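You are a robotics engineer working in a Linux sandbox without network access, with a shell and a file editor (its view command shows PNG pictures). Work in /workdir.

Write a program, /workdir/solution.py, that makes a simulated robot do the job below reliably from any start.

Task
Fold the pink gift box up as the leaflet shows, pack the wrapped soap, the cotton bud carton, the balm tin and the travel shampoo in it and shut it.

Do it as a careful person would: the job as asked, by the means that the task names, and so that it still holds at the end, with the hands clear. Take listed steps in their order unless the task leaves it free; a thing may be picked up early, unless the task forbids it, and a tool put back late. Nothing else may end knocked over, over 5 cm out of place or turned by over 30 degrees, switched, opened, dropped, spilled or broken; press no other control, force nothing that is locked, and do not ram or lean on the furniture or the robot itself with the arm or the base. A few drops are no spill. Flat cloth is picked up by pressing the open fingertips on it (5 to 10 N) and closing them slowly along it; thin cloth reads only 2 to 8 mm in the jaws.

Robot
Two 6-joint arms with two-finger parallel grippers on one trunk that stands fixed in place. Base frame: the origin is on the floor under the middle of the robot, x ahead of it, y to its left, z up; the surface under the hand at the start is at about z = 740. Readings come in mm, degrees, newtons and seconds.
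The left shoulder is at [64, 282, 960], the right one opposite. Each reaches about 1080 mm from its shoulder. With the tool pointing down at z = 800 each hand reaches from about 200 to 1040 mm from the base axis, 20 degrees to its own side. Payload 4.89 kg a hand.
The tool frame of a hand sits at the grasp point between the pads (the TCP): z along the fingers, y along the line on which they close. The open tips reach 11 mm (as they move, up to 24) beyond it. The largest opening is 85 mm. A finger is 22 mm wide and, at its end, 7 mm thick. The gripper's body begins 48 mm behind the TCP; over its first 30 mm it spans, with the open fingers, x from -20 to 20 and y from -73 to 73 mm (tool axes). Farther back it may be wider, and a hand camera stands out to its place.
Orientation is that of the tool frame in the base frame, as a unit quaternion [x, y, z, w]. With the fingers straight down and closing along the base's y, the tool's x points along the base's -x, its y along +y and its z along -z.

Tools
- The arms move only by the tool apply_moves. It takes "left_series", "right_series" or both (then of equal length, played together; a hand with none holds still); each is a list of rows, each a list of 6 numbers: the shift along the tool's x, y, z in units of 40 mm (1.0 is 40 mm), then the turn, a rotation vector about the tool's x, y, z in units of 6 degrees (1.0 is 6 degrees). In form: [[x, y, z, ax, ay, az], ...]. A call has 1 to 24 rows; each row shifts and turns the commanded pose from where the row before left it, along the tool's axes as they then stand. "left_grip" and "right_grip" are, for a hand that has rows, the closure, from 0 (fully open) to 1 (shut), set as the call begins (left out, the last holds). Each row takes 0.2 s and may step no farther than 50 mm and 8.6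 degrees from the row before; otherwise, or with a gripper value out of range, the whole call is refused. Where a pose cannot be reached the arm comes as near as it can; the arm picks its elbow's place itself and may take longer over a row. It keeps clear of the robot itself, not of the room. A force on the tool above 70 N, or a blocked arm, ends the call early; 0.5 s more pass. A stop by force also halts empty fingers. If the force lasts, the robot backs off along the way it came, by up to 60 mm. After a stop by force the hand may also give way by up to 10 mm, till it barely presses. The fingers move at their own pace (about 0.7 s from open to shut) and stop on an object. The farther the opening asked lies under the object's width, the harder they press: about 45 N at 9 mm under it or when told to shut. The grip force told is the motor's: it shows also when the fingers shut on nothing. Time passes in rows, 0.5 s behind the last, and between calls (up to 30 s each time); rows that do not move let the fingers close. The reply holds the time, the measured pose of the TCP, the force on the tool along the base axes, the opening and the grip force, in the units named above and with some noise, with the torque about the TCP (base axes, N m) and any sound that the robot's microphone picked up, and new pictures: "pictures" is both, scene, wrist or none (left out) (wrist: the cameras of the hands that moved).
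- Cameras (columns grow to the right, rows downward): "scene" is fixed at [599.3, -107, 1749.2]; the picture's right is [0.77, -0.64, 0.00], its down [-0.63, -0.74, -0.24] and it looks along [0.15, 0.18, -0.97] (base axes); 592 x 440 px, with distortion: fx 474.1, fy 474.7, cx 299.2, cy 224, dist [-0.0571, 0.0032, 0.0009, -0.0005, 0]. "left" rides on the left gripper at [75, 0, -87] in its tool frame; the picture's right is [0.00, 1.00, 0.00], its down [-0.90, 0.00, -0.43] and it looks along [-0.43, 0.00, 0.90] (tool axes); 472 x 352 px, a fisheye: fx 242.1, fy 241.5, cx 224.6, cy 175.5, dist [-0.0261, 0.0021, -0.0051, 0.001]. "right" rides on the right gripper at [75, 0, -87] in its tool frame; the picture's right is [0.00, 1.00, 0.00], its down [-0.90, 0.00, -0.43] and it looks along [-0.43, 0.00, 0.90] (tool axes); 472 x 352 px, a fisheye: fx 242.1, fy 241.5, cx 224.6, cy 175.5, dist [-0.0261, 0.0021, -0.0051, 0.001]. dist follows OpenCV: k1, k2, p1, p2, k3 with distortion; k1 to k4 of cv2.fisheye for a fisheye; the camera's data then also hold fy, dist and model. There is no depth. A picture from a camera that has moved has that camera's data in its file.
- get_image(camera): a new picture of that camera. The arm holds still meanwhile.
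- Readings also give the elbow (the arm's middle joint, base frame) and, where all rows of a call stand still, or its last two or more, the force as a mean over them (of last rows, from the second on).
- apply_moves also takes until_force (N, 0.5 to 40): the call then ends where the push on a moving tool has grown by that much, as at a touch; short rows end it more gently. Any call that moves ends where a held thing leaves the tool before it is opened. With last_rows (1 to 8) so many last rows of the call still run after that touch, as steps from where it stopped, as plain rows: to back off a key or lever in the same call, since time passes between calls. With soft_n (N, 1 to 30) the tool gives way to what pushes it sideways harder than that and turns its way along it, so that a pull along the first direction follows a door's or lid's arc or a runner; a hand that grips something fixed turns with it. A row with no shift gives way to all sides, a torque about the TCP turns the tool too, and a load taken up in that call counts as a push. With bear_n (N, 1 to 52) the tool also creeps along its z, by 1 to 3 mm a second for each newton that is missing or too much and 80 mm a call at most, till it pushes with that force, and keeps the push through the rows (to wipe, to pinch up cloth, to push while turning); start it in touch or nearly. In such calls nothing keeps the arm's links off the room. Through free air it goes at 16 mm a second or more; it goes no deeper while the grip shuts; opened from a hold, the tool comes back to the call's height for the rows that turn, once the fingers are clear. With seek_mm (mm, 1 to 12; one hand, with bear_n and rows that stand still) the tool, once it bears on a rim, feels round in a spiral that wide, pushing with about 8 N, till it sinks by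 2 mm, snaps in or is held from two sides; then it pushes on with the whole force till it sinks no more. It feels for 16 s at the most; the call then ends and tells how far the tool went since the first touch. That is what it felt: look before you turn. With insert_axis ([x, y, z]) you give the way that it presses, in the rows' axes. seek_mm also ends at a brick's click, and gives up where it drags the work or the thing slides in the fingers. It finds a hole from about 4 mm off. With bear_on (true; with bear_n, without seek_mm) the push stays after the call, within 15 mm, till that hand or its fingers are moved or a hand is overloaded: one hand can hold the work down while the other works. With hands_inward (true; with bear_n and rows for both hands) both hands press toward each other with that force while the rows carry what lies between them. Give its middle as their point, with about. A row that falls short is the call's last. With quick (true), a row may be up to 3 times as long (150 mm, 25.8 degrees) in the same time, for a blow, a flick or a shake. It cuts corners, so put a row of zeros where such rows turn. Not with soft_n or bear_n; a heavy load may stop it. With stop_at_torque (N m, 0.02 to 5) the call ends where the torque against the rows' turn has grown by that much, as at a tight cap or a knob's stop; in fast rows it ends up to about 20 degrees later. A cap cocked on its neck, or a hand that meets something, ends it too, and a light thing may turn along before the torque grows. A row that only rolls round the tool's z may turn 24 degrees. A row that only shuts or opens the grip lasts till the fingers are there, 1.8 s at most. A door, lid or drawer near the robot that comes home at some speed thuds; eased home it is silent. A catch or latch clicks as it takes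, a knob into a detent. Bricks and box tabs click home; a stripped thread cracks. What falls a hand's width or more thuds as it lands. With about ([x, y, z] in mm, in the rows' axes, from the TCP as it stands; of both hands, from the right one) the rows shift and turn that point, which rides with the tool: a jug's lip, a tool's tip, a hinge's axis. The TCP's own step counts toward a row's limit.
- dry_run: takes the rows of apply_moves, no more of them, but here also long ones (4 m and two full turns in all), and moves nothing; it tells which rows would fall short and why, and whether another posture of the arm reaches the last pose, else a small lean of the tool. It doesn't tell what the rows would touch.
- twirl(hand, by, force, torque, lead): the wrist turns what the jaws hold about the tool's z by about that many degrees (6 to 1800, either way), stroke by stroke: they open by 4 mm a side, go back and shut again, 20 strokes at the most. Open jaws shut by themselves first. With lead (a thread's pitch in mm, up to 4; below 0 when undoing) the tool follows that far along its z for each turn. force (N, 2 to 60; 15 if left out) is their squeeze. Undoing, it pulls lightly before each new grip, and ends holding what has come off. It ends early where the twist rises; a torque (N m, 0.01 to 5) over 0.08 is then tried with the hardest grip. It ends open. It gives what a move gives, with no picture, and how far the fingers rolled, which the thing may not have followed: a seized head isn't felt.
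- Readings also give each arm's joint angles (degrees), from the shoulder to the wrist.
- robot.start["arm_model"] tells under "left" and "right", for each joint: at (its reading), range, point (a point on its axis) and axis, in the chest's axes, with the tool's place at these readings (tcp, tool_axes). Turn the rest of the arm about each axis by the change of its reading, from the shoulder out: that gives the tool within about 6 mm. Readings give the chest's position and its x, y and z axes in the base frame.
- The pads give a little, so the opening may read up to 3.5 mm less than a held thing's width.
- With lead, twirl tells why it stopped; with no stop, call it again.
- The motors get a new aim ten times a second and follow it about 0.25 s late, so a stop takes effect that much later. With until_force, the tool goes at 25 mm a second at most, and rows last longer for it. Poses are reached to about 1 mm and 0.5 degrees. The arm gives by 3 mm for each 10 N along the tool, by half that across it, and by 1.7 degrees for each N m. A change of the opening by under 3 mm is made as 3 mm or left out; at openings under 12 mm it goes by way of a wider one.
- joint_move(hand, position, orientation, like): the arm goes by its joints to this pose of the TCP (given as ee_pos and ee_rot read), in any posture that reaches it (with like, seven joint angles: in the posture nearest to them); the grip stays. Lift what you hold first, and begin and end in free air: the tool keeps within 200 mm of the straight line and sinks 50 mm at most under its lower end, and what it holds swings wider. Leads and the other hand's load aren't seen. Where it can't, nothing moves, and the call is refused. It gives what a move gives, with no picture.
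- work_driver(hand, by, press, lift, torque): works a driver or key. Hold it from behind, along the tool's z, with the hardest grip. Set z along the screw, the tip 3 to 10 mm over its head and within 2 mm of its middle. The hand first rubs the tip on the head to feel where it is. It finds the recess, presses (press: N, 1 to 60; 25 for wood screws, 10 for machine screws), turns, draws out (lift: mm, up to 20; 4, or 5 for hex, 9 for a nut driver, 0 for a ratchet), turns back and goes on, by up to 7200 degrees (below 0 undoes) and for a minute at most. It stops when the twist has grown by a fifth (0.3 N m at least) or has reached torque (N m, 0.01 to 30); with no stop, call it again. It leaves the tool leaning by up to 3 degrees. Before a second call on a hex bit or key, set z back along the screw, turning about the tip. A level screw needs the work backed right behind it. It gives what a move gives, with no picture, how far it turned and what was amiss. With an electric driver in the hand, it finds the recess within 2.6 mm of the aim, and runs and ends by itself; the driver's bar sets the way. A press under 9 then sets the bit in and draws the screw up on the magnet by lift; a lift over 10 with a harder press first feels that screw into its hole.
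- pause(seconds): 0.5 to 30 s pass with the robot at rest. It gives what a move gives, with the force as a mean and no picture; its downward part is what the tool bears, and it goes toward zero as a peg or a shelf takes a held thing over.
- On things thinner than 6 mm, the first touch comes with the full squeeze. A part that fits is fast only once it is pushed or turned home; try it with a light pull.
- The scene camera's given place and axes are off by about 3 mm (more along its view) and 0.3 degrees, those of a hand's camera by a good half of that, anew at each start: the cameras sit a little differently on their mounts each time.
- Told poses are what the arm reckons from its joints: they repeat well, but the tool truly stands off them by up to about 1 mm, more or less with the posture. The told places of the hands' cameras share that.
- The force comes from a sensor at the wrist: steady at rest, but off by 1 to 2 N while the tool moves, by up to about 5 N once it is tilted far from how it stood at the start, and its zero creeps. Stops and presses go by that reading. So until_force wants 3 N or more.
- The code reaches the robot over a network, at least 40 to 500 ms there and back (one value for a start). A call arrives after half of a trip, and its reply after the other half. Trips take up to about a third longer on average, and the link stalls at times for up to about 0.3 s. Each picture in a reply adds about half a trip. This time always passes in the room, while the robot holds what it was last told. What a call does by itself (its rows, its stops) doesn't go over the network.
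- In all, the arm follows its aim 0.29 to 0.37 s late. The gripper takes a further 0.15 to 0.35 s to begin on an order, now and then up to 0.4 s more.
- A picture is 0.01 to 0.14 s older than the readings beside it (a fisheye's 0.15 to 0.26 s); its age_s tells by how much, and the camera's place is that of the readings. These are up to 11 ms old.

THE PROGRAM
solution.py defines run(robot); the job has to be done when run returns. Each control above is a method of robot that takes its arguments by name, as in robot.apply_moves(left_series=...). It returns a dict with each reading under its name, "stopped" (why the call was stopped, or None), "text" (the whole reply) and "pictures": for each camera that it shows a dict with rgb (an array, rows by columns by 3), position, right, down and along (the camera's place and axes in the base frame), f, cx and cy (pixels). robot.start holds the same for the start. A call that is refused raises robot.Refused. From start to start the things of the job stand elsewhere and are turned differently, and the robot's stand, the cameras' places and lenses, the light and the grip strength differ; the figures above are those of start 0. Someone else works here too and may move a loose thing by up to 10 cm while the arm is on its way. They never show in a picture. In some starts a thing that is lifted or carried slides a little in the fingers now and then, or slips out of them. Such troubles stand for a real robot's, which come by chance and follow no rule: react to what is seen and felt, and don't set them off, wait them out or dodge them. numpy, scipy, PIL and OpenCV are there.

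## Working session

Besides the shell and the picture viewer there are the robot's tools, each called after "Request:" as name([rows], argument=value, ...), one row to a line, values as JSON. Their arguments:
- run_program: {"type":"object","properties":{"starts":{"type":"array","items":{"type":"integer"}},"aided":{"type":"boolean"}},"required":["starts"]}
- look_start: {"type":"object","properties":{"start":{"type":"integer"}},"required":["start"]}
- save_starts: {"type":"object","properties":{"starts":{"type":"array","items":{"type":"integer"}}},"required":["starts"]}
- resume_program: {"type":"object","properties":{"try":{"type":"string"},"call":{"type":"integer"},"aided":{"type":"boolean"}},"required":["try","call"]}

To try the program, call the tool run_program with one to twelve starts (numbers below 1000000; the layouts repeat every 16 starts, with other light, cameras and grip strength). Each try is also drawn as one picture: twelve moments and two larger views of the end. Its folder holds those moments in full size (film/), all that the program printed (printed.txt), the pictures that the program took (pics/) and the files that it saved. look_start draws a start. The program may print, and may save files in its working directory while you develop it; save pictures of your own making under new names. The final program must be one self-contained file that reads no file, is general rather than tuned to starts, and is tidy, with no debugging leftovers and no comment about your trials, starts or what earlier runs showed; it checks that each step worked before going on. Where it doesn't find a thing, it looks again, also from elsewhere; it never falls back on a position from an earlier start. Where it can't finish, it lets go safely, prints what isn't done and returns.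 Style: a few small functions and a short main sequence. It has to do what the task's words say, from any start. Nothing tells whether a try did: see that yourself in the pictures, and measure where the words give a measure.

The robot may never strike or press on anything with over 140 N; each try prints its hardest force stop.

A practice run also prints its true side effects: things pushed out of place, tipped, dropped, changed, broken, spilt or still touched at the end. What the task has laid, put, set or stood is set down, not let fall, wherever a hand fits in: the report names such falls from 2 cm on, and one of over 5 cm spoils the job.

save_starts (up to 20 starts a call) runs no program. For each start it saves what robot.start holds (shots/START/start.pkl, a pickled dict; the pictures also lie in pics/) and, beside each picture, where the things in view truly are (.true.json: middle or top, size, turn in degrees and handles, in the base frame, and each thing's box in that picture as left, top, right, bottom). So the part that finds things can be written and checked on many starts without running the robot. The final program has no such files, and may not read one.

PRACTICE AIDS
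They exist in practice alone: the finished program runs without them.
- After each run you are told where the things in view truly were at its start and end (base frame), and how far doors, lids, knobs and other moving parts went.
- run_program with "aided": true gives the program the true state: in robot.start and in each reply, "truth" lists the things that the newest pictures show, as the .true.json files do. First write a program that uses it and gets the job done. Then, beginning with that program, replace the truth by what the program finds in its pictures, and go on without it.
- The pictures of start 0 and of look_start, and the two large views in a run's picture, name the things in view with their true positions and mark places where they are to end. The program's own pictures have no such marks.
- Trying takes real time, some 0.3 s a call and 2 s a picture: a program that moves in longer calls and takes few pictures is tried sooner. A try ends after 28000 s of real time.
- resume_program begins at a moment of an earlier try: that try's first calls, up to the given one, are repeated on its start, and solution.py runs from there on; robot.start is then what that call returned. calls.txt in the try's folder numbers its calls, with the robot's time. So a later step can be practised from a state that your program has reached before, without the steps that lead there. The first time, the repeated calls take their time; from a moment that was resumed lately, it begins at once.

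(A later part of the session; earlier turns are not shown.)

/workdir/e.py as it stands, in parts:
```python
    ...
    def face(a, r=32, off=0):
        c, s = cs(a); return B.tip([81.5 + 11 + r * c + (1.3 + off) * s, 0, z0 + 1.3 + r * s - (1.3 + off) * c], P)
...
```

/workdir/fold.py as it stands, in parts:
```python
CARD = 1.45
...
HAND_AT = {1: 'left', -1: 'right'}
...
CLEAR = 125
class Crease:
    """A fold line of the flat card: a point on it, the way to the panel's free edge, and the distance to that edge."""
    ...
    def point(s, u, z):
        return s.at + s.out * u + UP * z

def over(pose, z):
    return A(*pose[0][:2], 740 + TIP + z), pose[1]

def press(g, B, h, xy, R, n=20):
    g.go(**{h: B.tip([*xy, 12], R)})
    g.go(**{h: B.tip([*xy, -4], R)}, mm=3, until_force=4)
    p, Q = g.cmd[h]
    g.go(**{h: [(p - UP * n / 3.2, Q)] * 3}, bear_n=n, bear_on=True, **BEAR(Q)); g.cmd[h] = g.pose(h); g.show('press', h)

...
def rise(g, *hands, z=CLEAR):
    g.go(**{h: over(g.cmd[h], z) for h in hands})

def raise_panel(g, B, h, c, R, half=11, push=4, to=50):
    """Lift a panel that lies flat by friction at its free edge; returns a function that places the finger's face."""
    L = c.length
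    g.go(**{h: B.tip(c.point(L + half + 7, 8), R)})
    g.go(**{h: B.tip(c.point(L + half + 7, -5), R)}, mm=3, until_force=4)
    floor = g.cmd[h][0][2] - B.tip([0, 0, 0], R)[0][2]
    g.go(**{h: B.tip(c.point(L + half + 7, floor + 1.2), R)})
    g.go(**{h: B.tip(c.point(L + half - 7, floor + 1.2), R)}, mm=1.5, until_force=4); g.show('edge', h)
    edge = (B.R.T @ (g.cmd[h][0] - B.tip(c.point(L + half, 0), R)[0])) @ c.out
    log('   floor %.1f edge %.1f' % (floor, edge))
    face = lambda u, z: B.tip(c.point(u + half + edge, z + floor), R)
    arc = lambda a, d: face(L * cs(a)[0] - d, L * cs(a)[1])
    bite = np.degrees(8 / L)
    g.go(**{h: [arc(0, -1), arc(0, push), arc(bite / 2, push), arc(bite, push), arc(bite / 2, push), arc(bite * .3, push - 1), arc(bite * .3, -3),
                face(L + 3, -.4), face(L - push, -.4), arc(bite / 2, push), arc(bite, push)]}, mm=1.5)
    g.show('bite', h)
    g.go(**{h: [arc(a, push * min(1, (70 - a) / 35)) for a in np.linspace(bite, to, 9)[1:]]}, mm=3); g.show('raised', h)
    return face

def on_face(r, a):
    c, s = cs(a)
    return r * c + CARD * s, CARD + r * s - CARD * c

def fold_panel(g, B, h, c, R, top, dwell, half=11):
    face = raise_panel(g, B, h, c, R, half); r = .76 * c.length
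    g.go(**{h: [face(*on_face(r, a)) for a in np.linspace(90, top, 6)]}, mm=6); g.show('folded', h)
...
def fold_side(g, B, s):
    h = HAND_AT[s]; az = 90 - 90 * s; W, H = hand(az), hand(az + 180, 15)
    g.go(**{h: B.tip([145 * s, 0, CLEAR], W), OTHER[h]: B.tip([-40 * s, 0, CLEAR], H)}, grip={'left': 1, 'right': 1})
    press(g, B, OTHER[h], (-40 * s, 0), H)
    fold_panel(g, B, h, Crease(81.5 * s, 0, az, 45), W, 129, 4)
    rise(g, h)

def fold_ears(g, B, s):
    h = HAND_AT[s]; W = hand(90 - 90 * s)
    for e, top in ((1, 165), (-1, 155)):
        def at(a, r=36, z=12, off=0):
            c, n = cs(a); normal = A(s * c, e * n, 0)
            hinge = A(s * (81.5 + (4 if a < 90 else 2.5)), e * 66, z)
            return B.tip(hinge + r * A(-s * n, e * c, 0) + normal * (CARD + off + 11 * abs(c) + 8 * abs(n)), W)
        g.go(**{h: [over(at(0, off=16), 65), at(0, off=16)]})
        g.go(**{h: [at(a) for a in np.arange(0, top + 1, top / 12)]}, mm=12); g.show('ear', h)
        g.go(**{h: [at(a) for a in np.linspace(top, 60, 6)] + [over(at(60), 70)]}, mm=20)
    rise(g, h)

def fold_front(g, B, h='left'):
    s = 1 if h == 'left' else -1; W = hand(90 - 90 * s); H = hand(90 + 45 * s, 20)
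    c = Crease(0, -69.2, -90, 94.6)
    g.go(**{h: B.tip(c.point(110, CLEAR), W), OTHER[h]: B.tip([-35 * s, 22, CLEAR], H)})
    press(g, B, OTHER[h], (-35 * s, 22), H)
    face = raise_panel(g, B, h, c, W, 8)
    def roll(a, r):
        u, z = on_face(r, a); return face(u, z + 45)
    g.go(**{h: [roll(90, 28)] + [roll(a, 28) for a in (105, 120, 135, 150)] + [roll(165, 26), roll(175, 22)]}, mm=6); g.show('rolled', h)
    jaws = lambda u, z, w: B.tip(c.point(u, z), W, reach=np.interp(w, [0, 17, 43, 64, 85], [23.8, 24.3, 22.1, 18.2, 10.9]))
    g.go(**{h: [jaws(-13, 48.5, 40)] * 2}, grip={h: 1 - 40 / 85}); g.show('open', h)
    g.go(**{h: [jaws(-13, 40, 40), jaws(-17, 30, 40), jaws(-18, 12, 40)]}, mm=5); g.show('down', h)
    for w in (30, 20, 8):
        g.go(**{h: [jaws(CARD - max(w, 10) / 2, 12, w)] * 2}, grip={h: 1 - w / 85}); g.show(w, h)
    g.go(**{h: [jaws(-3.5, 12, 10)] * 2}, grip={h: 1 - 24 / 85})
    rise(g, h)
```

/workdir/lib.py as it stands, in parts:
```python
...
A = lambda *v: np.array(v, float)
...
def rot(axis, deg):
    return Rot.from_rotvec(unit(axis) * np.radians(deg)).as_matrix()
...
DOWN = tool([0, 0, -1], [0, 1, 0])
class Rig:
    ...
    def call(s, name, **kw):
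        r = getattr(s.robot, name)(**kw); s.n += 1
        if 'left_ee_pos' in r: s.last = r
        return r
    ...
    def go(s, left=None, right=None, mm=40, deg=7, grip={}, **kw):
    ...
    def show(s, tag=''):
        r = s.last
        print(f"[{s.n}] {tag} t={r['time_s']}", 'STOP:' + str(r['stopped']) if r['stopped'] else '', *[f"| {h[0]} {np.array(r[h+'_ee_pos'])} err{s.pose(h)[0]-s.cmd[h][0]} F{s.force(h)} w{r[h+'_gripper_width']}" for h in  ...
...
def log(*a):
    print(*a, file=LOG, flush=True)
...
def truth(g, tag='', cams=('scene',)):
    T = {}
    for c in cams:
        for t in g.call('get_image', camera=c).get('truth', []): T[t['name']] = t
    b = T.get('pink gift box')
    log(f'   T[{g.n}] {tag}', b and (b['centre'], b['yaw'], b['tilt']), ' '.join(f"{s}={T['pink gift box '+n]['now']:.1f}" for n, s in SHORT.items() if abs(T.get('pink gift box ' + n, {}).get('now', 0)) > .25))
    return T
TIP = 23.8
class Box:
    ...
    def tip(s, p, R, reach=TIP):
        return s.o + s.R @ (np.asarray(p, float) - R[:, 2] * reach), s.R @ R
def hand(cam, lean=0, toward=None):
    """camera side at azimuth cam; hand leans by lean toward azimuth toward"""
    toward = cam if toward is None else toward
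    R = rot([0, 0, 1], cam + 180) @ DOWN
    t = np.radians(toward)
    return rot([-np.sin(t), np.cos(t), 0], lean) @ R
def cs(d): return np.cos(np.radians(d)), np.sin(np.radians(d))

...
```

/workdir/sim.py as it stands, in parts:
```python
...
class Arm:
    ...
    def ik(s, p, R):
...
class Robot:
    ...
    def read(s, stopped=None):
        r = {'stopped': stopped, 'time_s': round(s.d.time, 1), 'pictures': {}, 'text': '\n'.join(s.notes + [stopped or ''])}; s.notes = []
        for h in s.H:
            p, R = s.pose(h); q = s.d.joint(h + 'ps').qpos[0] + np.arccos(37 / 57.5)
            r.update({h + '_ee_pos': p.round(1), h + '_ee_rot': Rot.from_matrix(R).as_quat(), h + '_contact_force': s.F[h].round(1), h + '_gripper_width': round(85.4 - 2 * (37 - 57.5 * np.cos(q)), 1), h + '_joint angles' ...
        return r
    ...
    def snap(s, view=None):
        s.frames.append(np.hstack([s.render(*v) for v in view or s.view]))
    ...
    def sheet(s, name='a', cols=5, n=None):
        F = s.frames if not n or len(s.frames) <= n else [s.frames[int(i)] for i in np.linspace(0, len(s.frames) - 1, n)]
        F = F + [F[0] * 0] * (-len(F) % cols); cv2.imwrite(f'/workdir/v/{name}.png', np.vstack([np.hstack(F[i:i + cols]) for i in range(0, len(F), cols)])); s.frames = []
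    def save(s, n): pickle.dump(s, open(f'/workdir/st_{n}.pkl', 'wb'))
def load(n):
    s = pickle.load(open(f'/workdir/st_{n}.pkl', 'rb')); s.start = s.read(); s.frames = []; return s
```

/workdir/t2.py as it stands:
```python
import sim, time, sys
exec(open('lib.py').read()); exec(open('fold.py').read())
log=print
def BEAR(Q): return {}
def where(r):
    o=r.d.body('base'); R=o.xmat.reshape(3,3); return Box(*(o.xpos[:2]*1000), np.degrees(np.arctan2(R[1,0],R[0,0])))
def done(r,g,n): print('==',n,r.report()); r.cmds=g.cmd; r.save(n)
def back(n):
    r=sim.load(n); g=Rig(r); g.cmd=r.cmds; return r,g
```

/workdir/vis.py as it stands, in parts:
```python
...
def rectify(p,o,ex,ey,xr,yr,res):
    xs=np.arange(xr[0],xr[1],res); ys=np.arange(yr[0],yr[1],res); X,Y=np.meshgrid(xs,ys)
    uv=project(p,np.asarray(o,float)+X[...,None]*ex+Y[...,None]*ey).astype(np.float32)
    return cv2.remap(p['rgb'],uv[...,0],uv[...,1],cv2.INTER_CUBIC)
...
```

View /workdir/v/a.png

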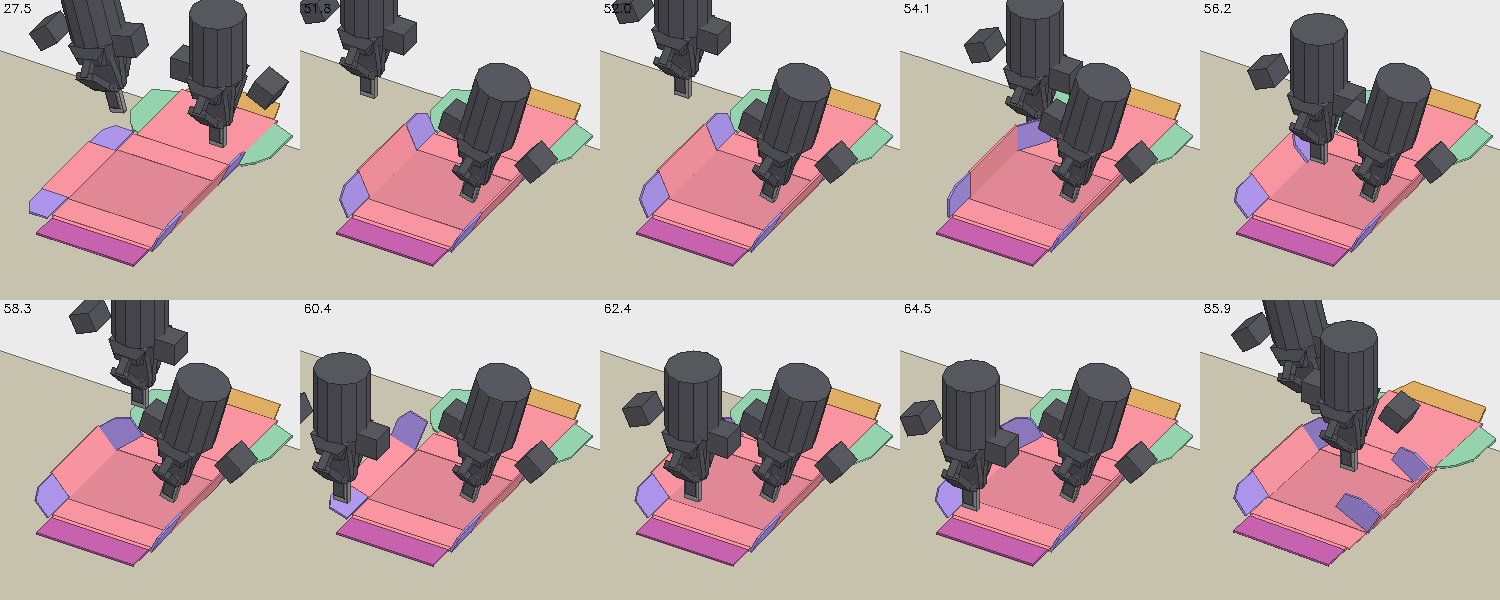

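```bash
cd /workdir && python3 - <<'E'
s=open('fold.py').read()
a=s.index('def fold_ears'); b=s.index('def fold_front')
s=s[:a]+'''def fold_ears(g, B, s, top=155):
    h = HAND_AT[s]
    for e in (1, -1):
        W = hand(90 - 90 * s - 40 * s * e)
        def at(a, off=0, r=38):
            c, n = cs(a); normal = A(s * c, e * n, 0)
            reach = 11 * abs(normal @ W[:, 0]) + 8 * abs(normal @ W[:, 1])
            return B.tip(A(s * 83.5, e * 66, 7) + r * A(-s * n, e * c, 0) + normal * (CARD + off + reach), W)
        g.go(**{h: [over(at(0, 28), 75), at(0, 28)]})
        g.go(**{h: [at(a, max(0, 14 - a / 4)) for a in np.linspace(0, top, 11)]}, mm=14); g.show('ear', h)
        g.go(**{h: [at(a) for a in np.linspace(top, 75, 5)] + [at(60, 14), over(at(60, 14), 75)]}, mm=25)
    rise(g, h)

'''+s[b:]
s=s.replace("hand(az + 180, 15)","hand(az + 180, 20)").replace("-40 * s","-50 * s")
open('fold.py','w').write(s)
E
cat > t3.py <<'E'
exec(open('t2.py').read())
r=sim.Robot(rho=.49); g=Rig(r); r.view=[(-60,35)]
fold_side(g,where(r),1); rise(g,'right'); done(r,g,'s1')
fold_side(g,where(r),-1); done(r,g,'s2')
fold_ears(g,where(r),-1); done(r,g,'e1'); rise(g,'left')
B=where(r); g.go(left=B.tip([120,90,CLEAR],hand(0)),right=B.tip([-50,0,CLEAR],hand(180,20))); press(g,B,'right',(-50,0),hand(180,20))
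fold_ears(g,where(r),1); rise(g,'right'); done(r,g,'e2'); r.snap()
r.film=[0,.5]; r.view=[(-20,15,(0,-50,50),260)]
fold_front(g,where(r)); rise(g,'right'); r.film=None; done(r,g,'f'); r.snap([(-60,35)])
r.frames=r.frames[:1]+r.frames[-32:]
r.sheet(n=15)
E
time python3 t3.py | grep -v -e edge -e bite -e raised
```

```text
[4] press | r e[0. 0. 0.] F[ 0.   1.4 19.9] 
[12] folded | l e[0.  0.6 2.3] F[-0.   2.4  6. ] 
== s1 t=28 box [599.7  -1.3 741.5] yaw 90.1 tilt 0 R=68/125
      r_pad>base:6 l_pad>table:2 l_pad>R:9 {'x': 151, 'z': 81, 'q6': 71, 'gap': 83}
[20] press | l e[0. 0. 0.] F[-0.  -1.6 18.7] 
[28] folded | r e[ 0.  -0.6  2.1] F[-0.1 -2.3  5.9] 
== s2 t=52 box [599.6   0.1 741.4] yaw 89.9 tilt 0 R=68/125 L=68/124
      l_pad>base:6 r_pad>table:2 r_pad>L:10 {'x': 177, 'z': 81, 'q6': 71, 'gap': 83}
[33] ear | r e[0.  0.2 0.1] F[-0.2  0.8  0.6] 
[36] ear | r e[0.2 0.3 0.1] F[0.3 0.8 0.6] 
== e1 t=68 box [599.4  -0.6 741.5] yaw 89.8 tilt 0 R=68/125 L=60/124 Lbe=84/152 Lfe=85/152
      l_pad>base:5 r_back>Lbe:8 r_foll>Lbe:1 r_pad>Lbe:1 r_link>Lbe:1 r_back>Lfe:2 r_foll>Lfe:3 r_pad>Lfe:2 r_link>Lfe:0 r_coupler>Lfe:1 {'x': 144, 'z': 81, 'q6': 71, 'gap': 44}
[43] press | r e[0. 0. 0.] F[ 0.   1.6 20.5] 
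[45] ear | l e[-0.1  0.3  0.1] F[-0.2 -0.9  0.6] 
[48] ear | l e[-0.   0.3  0.2] F[ 0.3 -0.9  0.6] 
== e2 t=90 box [599.   -1.1 741.6] yaw 89.9 tilt 0 R=60/125 L=60/124 Rbe=86/155 Lbe=84/152 Rfe=86/155 Lfe=85/152
      r_pad>base:7 l_back>Rbe:3 l_foll>Rbe:2 l_pad>Rbe:1 l_back>Rfe:4 l_foll>Rfe:5 l_pad>Rfe:1 l_coupler>Rfe:0 {'x': 122, 'z': 79, 'q6': 71, 'gap': 45}
[55] press | r e[0. 0. 0.] F[ 1.7  1.5 20.3] 
[64] rolled | l e[-0.1  0.  -0. ] F[0. 0. 0.] 
[65] open | l e[-0.1  0.   0. ] F[0. 0. 0.] w40.2 
[66] down | l e[-0.1  0.   0. ] F[0. 0. 0.] w40.2 
[67] 30 | l e[-0.2  0.   0. ] F[0. 0. 0.] w30.1 
[68] 20 | l e[-0.2  0.   0.1] F[0. 0. 0.] w20.1 
[69] 8 | l e[-0.2  0.  -0. ] F[0. 0. 0.] w8.0 
== f t=124 box [596.7  -1.2 741.6] yaw 89.7 tilt 0 R=60/125 L=60/124 Rbe=86/155 Lbe=84/152 Rfe=85/155 Lfe=84/152 front=20/41 top=-1/7 inner=-0/6
      r_pad>base:13 l_pad>table:6 l_pad>inner:10 r_plug>leftn_coupler:8 {'x': 163, 'z': 81, 'q6': 72, 'gap': 20}
real	0m13.998s
user	0m14.079s
sys	0m0.095s
```

View /workdir/v/a.png

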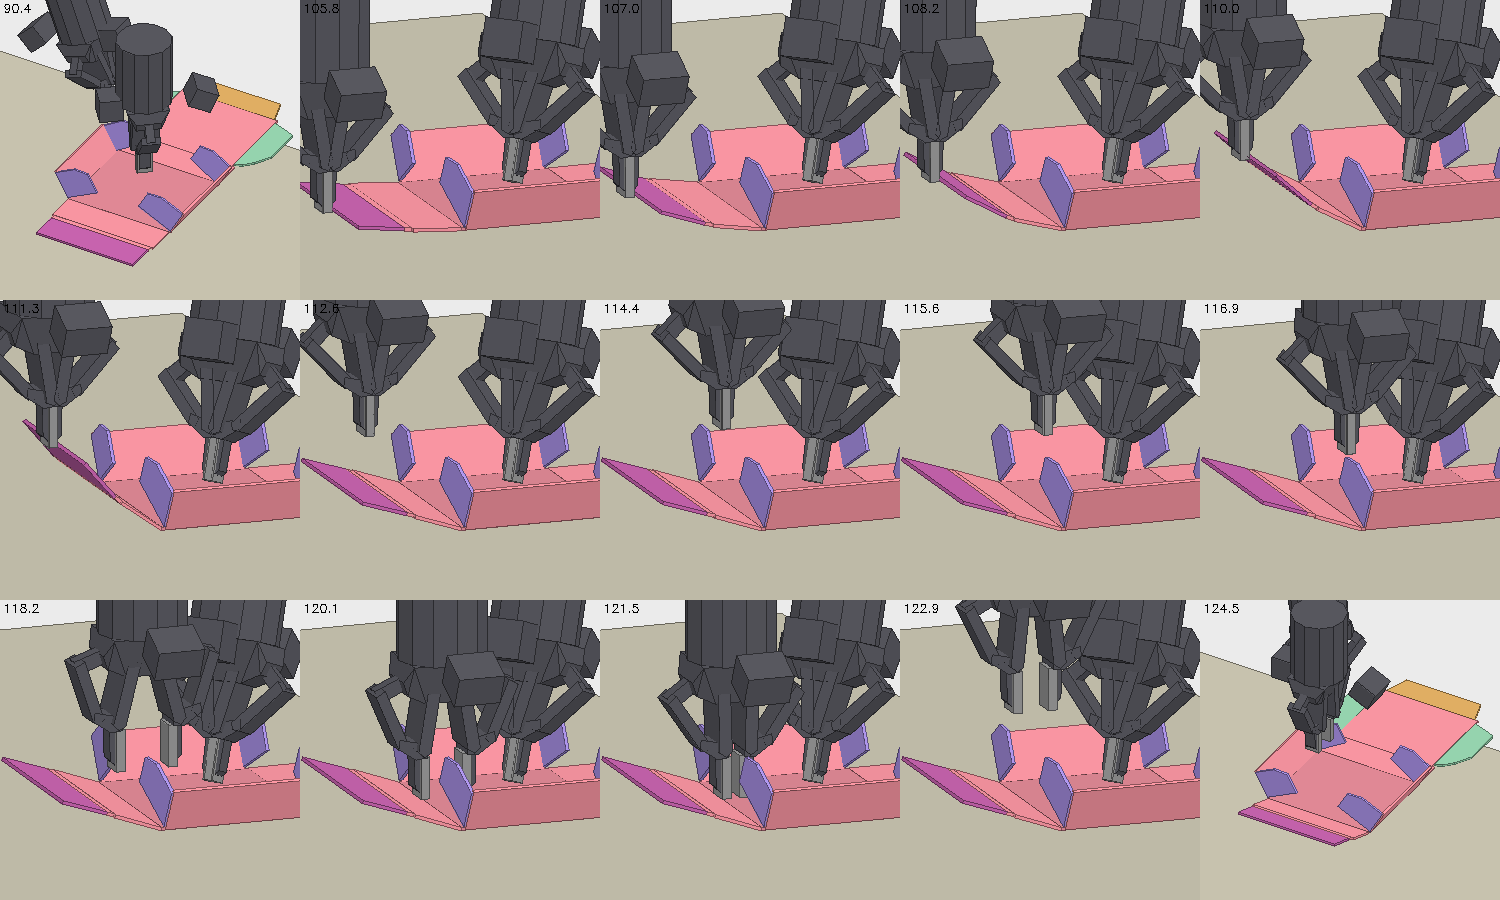

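```bash
cd /workdir && python3 - <<'E'
s=open('fold.py').read()
s=s.replace("arc = lambda a, d: face(L * cs(a)[0] - d, L * cs(a)[1])","arc = lambda a, d: face((L - d) * cs(a)[0], (L - d) * cs(a)[1])")
s=s.replace("[arc(a, push * min(1, (70 - a) / 35)) for a in np.linspace(bite, to, 9)[1:]]","[arc(a, push + max(0, a - 40) / 5) for a in np.linspace(bite, to, 10)[1:]]").replace("to=50","to=58")
s=s.replace("H = hand(90 + 45 * s, 20)","H = hand(90 + 60 * s, 22)").replace("-35 * s, 22","-50 * s, 25")
open('fold.py','w').write(s)
E
cat > t4.py <<'E'
exec(open('t2.py').read())
r,g=back('e2')
r.film=[0,.5]; r.view=[(-20,15,(0,-50,50),260)]
fold_front(g,where(r)); rise(g,'right'); r.film=None; done(r,g,'f'); r.snap([(-60,35)])
r.frames=r.frames[-30:]
r.sheet(n=15)
E
time python3 t4.py
```

```text
[4] press | r e[0. 0. 0.] F[ 0.5  0.8 20.9] 
[8] edge | l e[0. 0. 0.] F[ 0.7 -0.   0.1] TOUCH
   floor -0.3 edge -3.9
[10] bite | l e[ 1.6  0.1 -0.1] F[ 6.4  1.9 -0.5] 
[12] raised | l e[ 1.3 -0.8  1.9] F[ 5.8 -3.5  5.2] 
[13] rolled | l e[ 0.1 -0.5  1.4] F[ 1.  -1.9  3.7] 
[14] open | l e[ 0.2 -0.5  1.3] F[ 1.3 -2.2  3.8] w40.2 
[15] down | l e[ 1.9 -0.1  2.5] F[ 8.2 -1.3  7.2] w41.2 
[16] 30 | l e[0.6 0.  2.4] F[3.2 0.  6.3] w30.7 
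[17] 20 | l e[1.1 0.  3.4] F[ 2.8  0.1 13.4] w21.2 
[18] 8 | l e[3.3 0.1 5.1] F[11.1 -1.6 15. ] w11.1 
== f t=125 box [563.1   4.9 741.5] yaw 90.3 tilt 0 R=60/125 L=60/124 Rbe=84/155 Lbe=80/152 Rfe=86/155 Lfe=84/152 front=26/56 top=86/154 inner=1/13
      r_pad>base:25 l_pad>table:6 l_pad>inner:20 l_back>inner:9 l_pad>top:1 l_pad>front:2 {'x': 158, 'z': 79, 'q6': 71, 'gap': 41}
real	0m5.618s
user	0m5.629s
sys	0m0.130s
```

View /workdir/v/a.png

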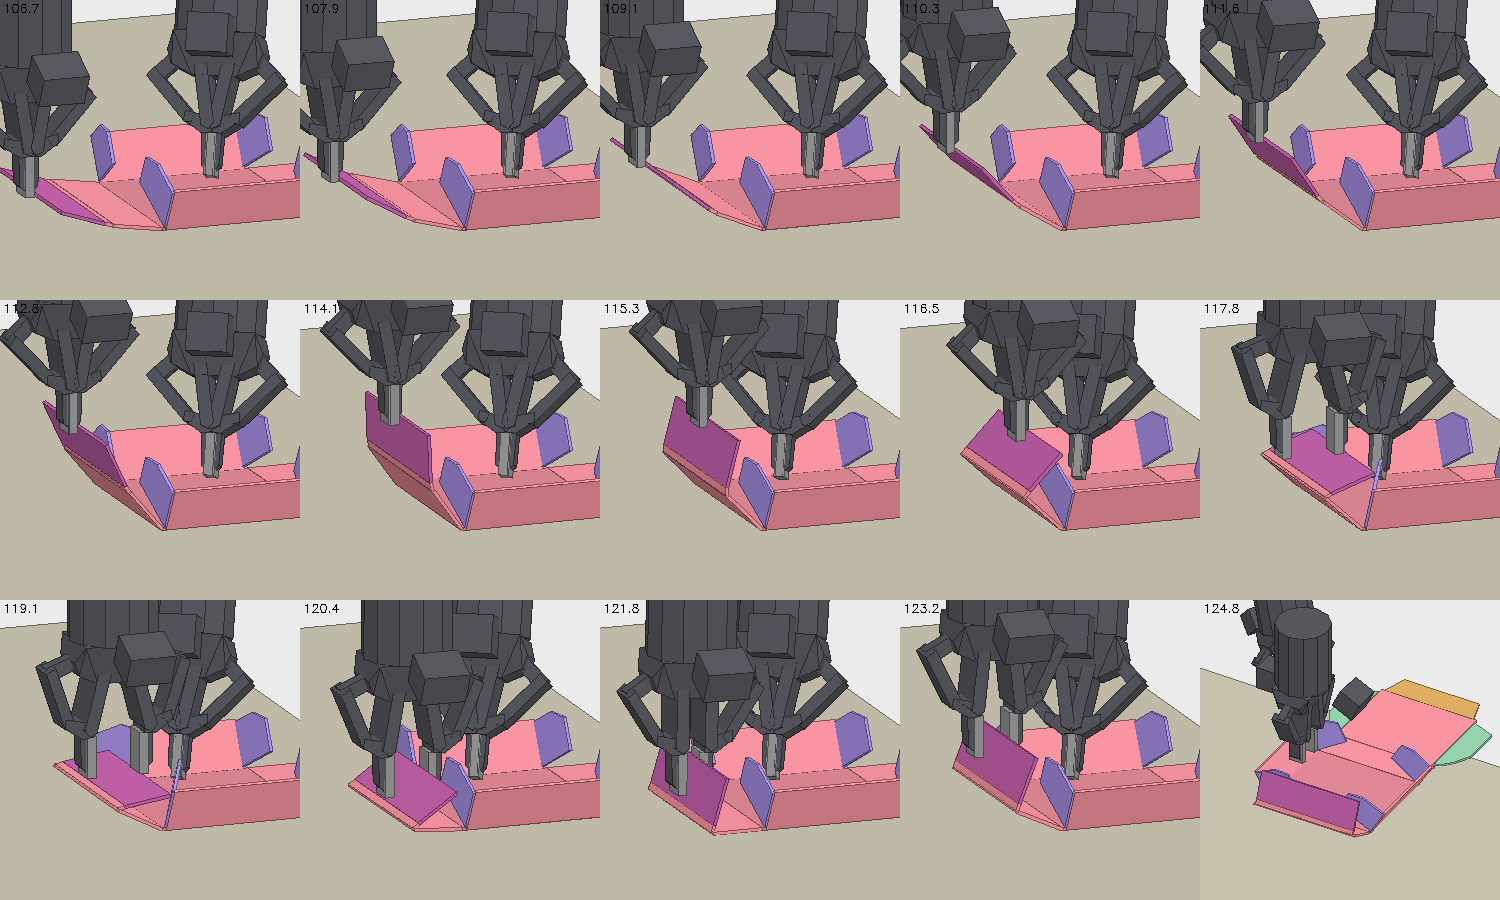

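```bash
cd /workdir && python3 - <<'E'
s=open('fold.py').read()
a=s.index("    bite = np.degrees"); b=s.index("def on_face")
s=s[:a]+'''    bite = np.degrees(8 / L)
    way = [arc(0, -1), arc(0, push), arc(bite / 2, push), arc(bite, push), arc(bite / 2, push), arc(bite * .3, push - 1), arc(bite * .3, -3),
           face(L + 3, -.4), face(L - push, -.4), arc(bite / 2, push), arc(bite, push)]
    g.go(**{h: way}, mm=1.5); g.show('bite', h)
    if L < 60:
        g.go(**{h: [arc(a, push) for a in np.linspace(bite, 50, 8)[1:]]}, mm=3); g.show('raised', h)
        return face
    g.go(**{h: [arc(a, push) for a in (10, 15, 20, 24, 18)] + [arc(10, 0), face(L + 4, 10), face(L + 4, 1)]}, mm=4); g.show('bite', h)
    low = lambda a, d: face((L - d) * cs(a)[0], max(1, L * cs(a)[1] - 13))
    g.go(**{h: [low(a, np.interp(a, [20, 45], [3, 1.5])) for a in range(8, 73, 4)]}, mm=7); g.show('raised', h)
    return face

'''+s[b:]
s=s.replace("H = hand(90 + 60 * s, 22)","H = hand(90 + 90 * s, 25, 90 + 20 * s)").replace("-50 * s, 25","-5 * s, 35")
open('fold.py','w').write(s)
E
time python3 t4.py
```

```text
[4] press | r e[0. 0. 0.] F[-0.1  0.5 20.2] 
[8] edge | l e[0. 0. 0.] F[ 0.8 -0.   0.1] TOUCH
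   floor -0.3 edge -3.9
[10] bite | l e[ 2.1  0.  -0.1] F[9.2 0.  0. ] 
[11] bite | l e[-0.2  0.  -0.1] F[0. 0. 0.] 
[12] raised | l e[-0.1 -0.   0. ] F[0. 0. 0.] 
[13] rolled | l e[-0.1  0.  -0. ] F[0. 0. 0.] 
[14] open | l e[-0.1  0.   0. ] F[0. 0. 0.] w40.2 
[15] down | l e[-0.1  0.   0. ] F[0. 0. 0.] w40.2 
[16] 30 | l e[-0.2  0.   0. ] F[0. 0. 0.] w30.1 
[17] 20 | l e[-0.2  0.   0.1] F[0. 0. 0.] w20.1 
[18] 8 | l e[-0.2  0.  -0. ] F[0. 0. 0.] w8.0 
== f t=125 box [596.6  -1.2 741.6] yaw 90.3 tilt 0 R=60/125 L=60/124 Rbe=85/155 Lbe=84/152 Rfe=85/155 Lfe=83/152 front=0/9 top=-0/7 inner=-0/7
      r_pad>base:24 l_pad>table:6 l_pad>inner:11 {'x': 162, 'z': 76, 'q6': 74, 'gap': -15}
real	0m5.254s
user	0m4.935s
sys	0m0.256s
```

View /workdir/v/a.png

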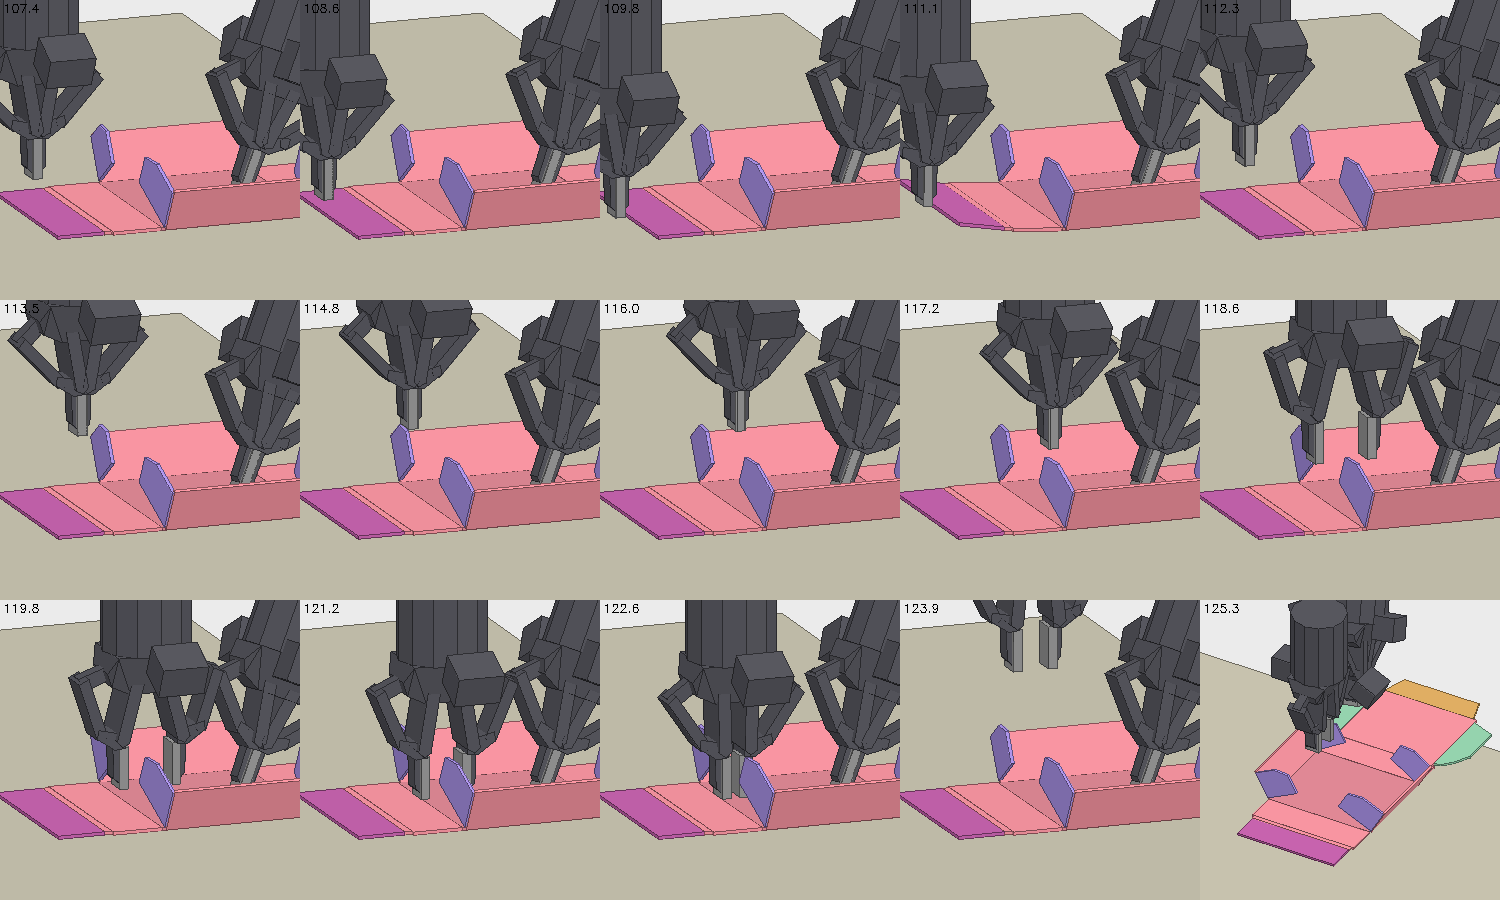

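```bash
cd /workdir && python3 - <<'E'
import pickle,numpy as np
s=pickle.load(open('shots/0/start.pkl','rb'))
for h in ('left','right'): print(h,s['arm_model'][h]['at'],s['arm_model'][h]['range'])
import sim
exec(open('lib.py').read())
for h in ('left','right'):
  for x in (250,450,750):
    out=[]
    for sg in (1,-1):
        a=sim.Arm(h); 
        for k in np.arange(0,300,5):
            if a.ik(A(x,0,770),rot([0,0,1],sg*k)@DOWN)>2: break
        out.append(sg*(k-5))
    print(h,x,out)
E
```

```text
left [-1.71, 22.47, 0.0, 79.88, 102.37, 90.0, -1.76] [[-170.0, 170.0], [-95.0, 112.0], [0.0, 0.0], [2.0, 164.0], [-66.0, 273.0], [-170.0, 170.0], [-175.0, 175.0]]
right [2.05, 19.11, 0.0, 91.01, 110.1, 90.0, 2.06] [[-170.0, 170.0], [-95.0, 112.0], [0.0, 0.0], [2.0, 164.0], [-66.0, 273.0], [-170.0, 170.0], [-175.0, 175.0]]
left 250 [np.int64(125), np.int64(-220)]
left 450 [np.int64(140), np.int64(-205)]
left 750 [np.int64(150), np.int64(-195)]
right 250 [np.int64(220), np.int64(-125)]
right 450 [np.int64(205), np.int64(-140)]
right 750 [np.int64(195), np.int64(-150)]
```

```bash
cd /workdir && python3 - <<'E'
s=open('fold.py').read()
a=s.index('def fold_front')
s=s[:a]+'''def reach(w):
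    return np.interp(w, [0, 17, 43, 64, 85], [23.8, 24.3, 22.1, 18.2, 10.9])

def fold_front(g, B):
    h = 'left'; W, J, H = hand(-90), hand(0), hand(150, 25, 125)
    c = Crease(15, -69.2, -90, 94.6)
    g.go(left=B.tip(c.point(113, CLEAR), W), right=B.tip([-12, 35, CLEAR], H))
    press(g, B, 'right', (-12, 35), H, 25)
    face = raise_panel(g, B, h, c, W)
    def roll(a, r):
        u, z = on_face(r, a); return face(u, z + 45)
    g.go(left=[roll(90, 30)] + [roll(a, 30) for a in (105, 120, 135, 150)] + [roll(165, 29), roll(175, 26)], mm=6); g.show('rolled', h)
    jaws = lambda u, z, w: B.tip(c.point(u, z), J, reach=reach(w))
    g.go(left=jaws(-15, 49, 0), deg=8); g.show('spun', h)
    g.go(left=[jaws(-13, 48.5, 40)] * 2, grip={h: 1 - 40 / 85}); g.show('open', h)
    g.go(left=[jaws(-13, 40, 40), jaws(-17, 30, 40), jaws(-18, 12, 40)], mm=5); g.show('down', h)
    for w in (30, 20, 8):
        g.go(left=[jaws(CARD - max(w, 10) / 2, 12, w)] * 2, grip={h: 1 - w / 85}); g.show(w, h)
    g.go(left=[jaws(-3.5, 12, 10)] * 2, grip={h: 1 - 24 / 85})
    rise(g, h)
'''
open('fold.py','w').write(s)
E
sed -i 's/\[-30:\]/[-44:]/' t4.py; time python3 t4.py
```

```text
[4] press | r e[0. 0. 0.] F[-2.8 -2.1 17.5] 
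[8] edge | l e[0. 0. 0.] F[0.2 0.  0.1] TOUCH
   floor -0.3 edge -1.0
[10] bite | l e[ 2.4  0.2 -0.1] F[9.8 0.7 0.1] 
[11] bite | l e[ 0.   0.  -0.1] F[0. 0. 0.] 
[12] raised | l e[-0.1  0.  -0.1] F[0. 0. 0.] 
[13] rolled | l e[-0.   0.  -0.1] F[0. 0. 0.] 
[14] spun | l e[-0.1  0.   0. ] F[0. 0. 0.] 
[15] open | l e[-0.1  0.  -0.1] F[0. 0. 0.] w40.2 
[16] down | l e[-0.1  0.  -0.1] F[0. 0. 0.] w40.2 
[17] 30 | l e[-0.  0.  0.] F[0. 0. 0.] w30.1 
[18] 20 | l e[-0.  0. -0.] F[0. 0. 0.] w20.1 
[19] 8 | l e[-0.  0. -0.] F[0. 0. 0.] w8.0 
== f t=130 box [595.5  -1.8 741.6] yaw 90.3 tilt 0 R=61/125 L=60/124 Rbe=85/155 Lbe=84/152 Rfe=85/155 Lfe=83/152 front=0/10 top=-0/9 inner=-0/9
      r_pad>base:57 l_pad>table:5 l_pad>inner:7 {'x': 159, 'z': 77, 'q6': 71, 'gap': 35}
real	0m5.202s
user	0m5.218s
sys	0m0.132s
```

View /workdir/v/a.png

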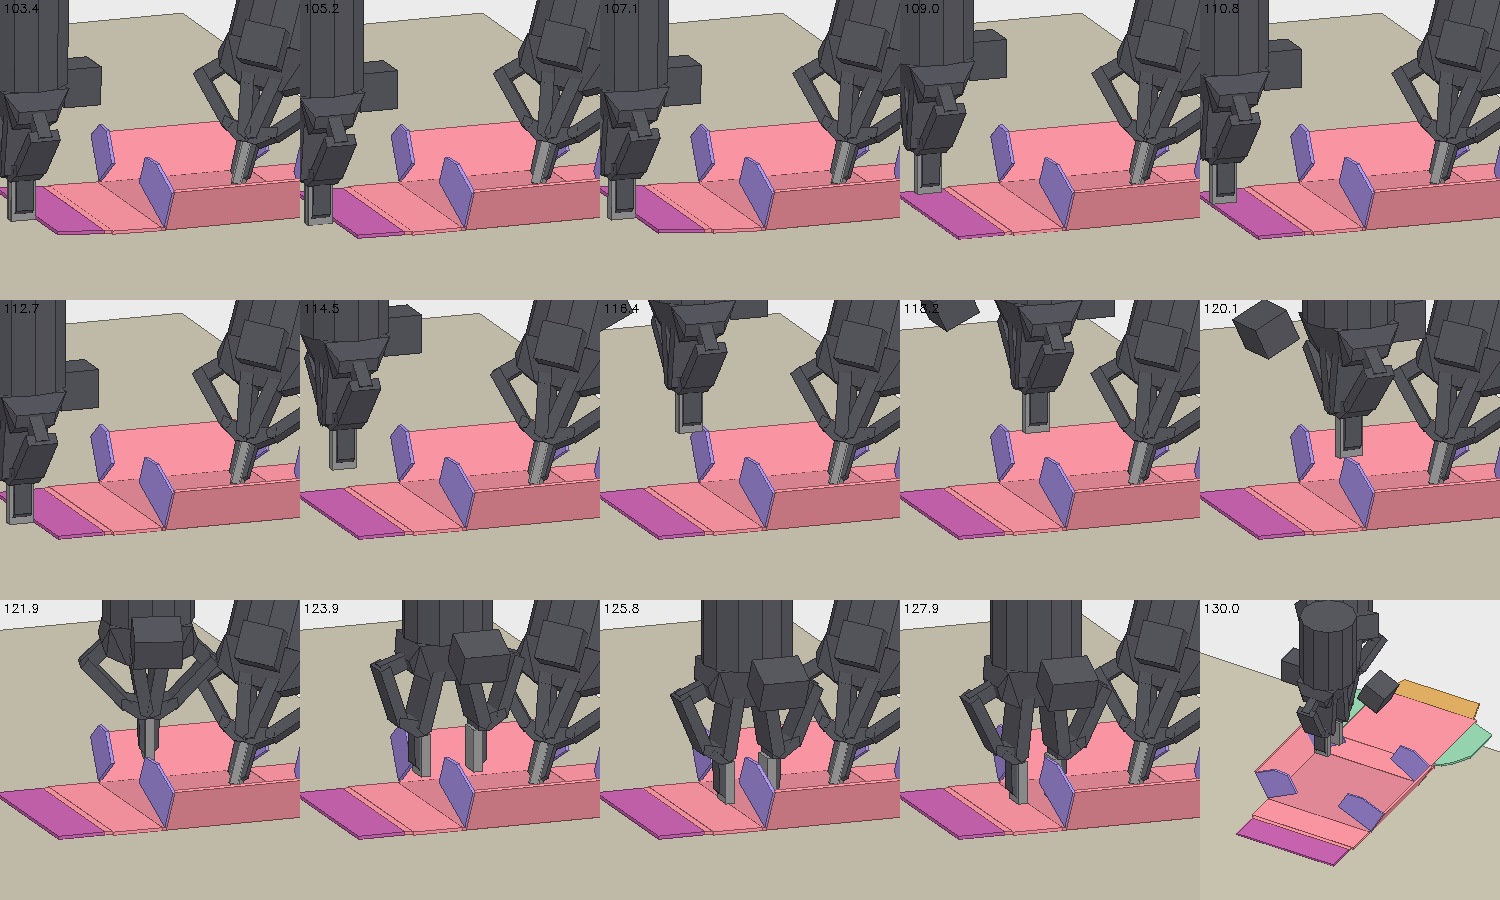

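```bash
cd /workdir && python3 - <<'E'
import cv2,numpy as np,vis,glob
ims=[]
for i in range(16):
    p=vis.load(f'shots/{i}/pics/000_scene.png')
    im=vis.rectify(p,(0,0,742),np.array([0,-1,0.]),np.array([-1,0,0.]),(-600,600),(-1150,-200),3.2)
    im=np.ascontiguousarray(im); cv2.putText(im,str(i),(3,20),0,.7,(255,255,0),2); ims.append(im)
vis.save('a',np.vstack([np.hstack(ims[i:i+4]) for i in range(0,16,4)]))
E
```

```text
(no output)
```

View /workdir/v/a.png

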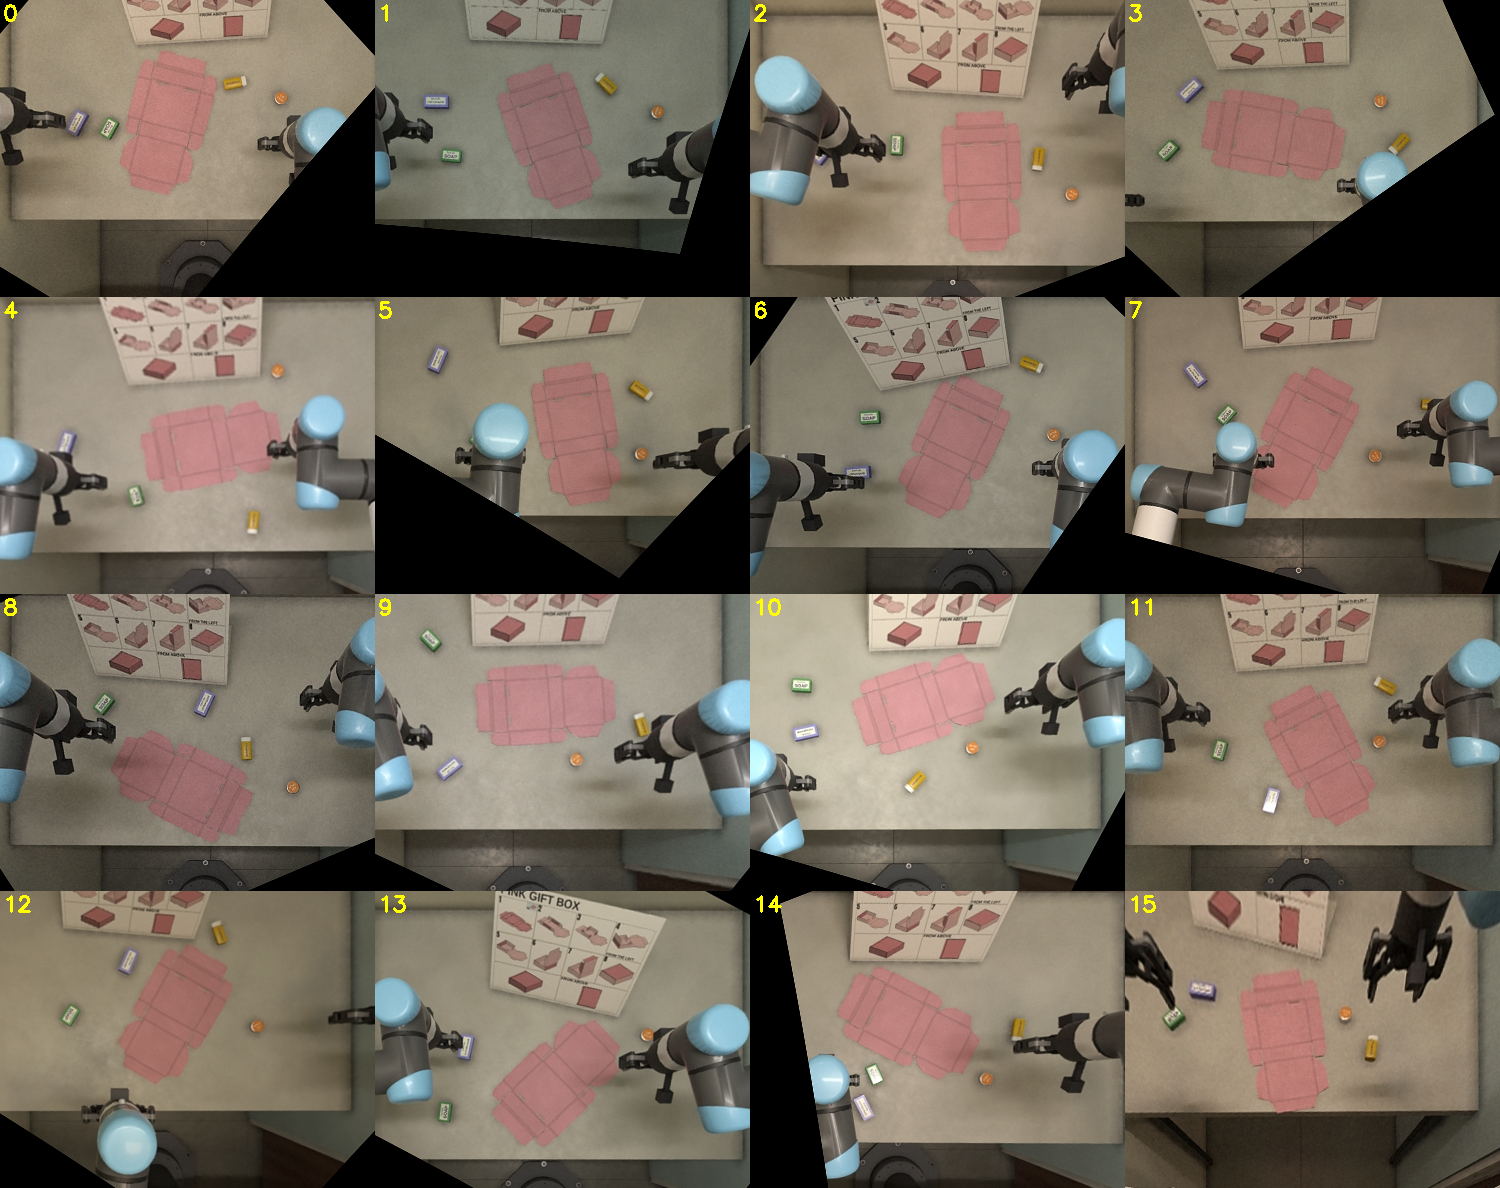

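```bash
cd /workdir && cat > e.py <<'E'
def seen(g):
    b = truth(g, 'box').get('pink gift box'); return Box(*b['centre'][:2], b['yaw'])
def run(robot):
    g = Rig(robot); B = Box(762, 54, 109)
    def pair(B, z): return dict(left=B.tip([100, 0, z], hand(0)), right=B.tip([-100, 0, z], hand(180)))
    g.go(**pair(B, 100), grip={'left': 1, 'right': 1}); g.go(**pair(B, 8)); g.go(**pair(B, .5), mm=3); g.show('press')
    way = [pair(Box(762 + (640 - 762) * k, 54 - 54 * k, 109 - 19 * k), .5) for k in np.linspace(0, 1, 9)[1:]]
    g.go(left=[w['left'] for w in way], right=[w['right'] for w in way], mm=20); g.show('dragged')
    rise(g, 'left', 'right'); B = seen(g)
    W, H = hand(0), hand(180, 20); c = Crease(81.5, 0, 0, 45); h = 'left'
    g.go(left=B.tip([145, 0, CLEAR], W), right=B.tip([-50, 0, CLEAR], H))
    press(g, B, 'right', (-50, 0), H); g.call('pause', seconds=1); g.show('held'); log(g.last['text'][-400:])
    g.go(left=B.tip([144, 0, 8], W)); g.go(left=B.tip([144, 0, -5], W), mm=3, until_force=4)
    floor = g.cmd[h][0][2] - 740 - TIP; log(floor)
    g.go(left=B.tip([144, 0, floor + 1.2], W)); g.go(left=B.tip([130, 0, floor + 1.2], W), mm=1.5, until_force=4); g.show('edge')
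    x0 = (B.R.T @ (g.cmd[h][0] - B.o))[0]; log(x0)
    def at(a, push, r=45):
        c, s = cs(a); return B.tip([x0 - 45 - push + r * c, 0, floor + r * s], W)
    g.go(left=[at(0, -1), at(0, 2)], mm=1.5); g.show('bite')
    ax = [float(v) for v in W.T @ A(-1, 0, 0)]
    try:
        g.go(left=[at(0, 2)] * 4, bear_n=10, insert_axis=ax); g.show('bear'); log(g.last['text'][-400:])
        for a in (5, 10):
            g.go(left=[at(a, 2)], mm=1.5, bear_n=10, insert_axis=ax); g.show(a); truth(g, a, ('left',))
    except robot.Refused as e:
        log('refused', e)
E
cat lib.py fold.py e.py > solution.py
```

```text
(no output)
```

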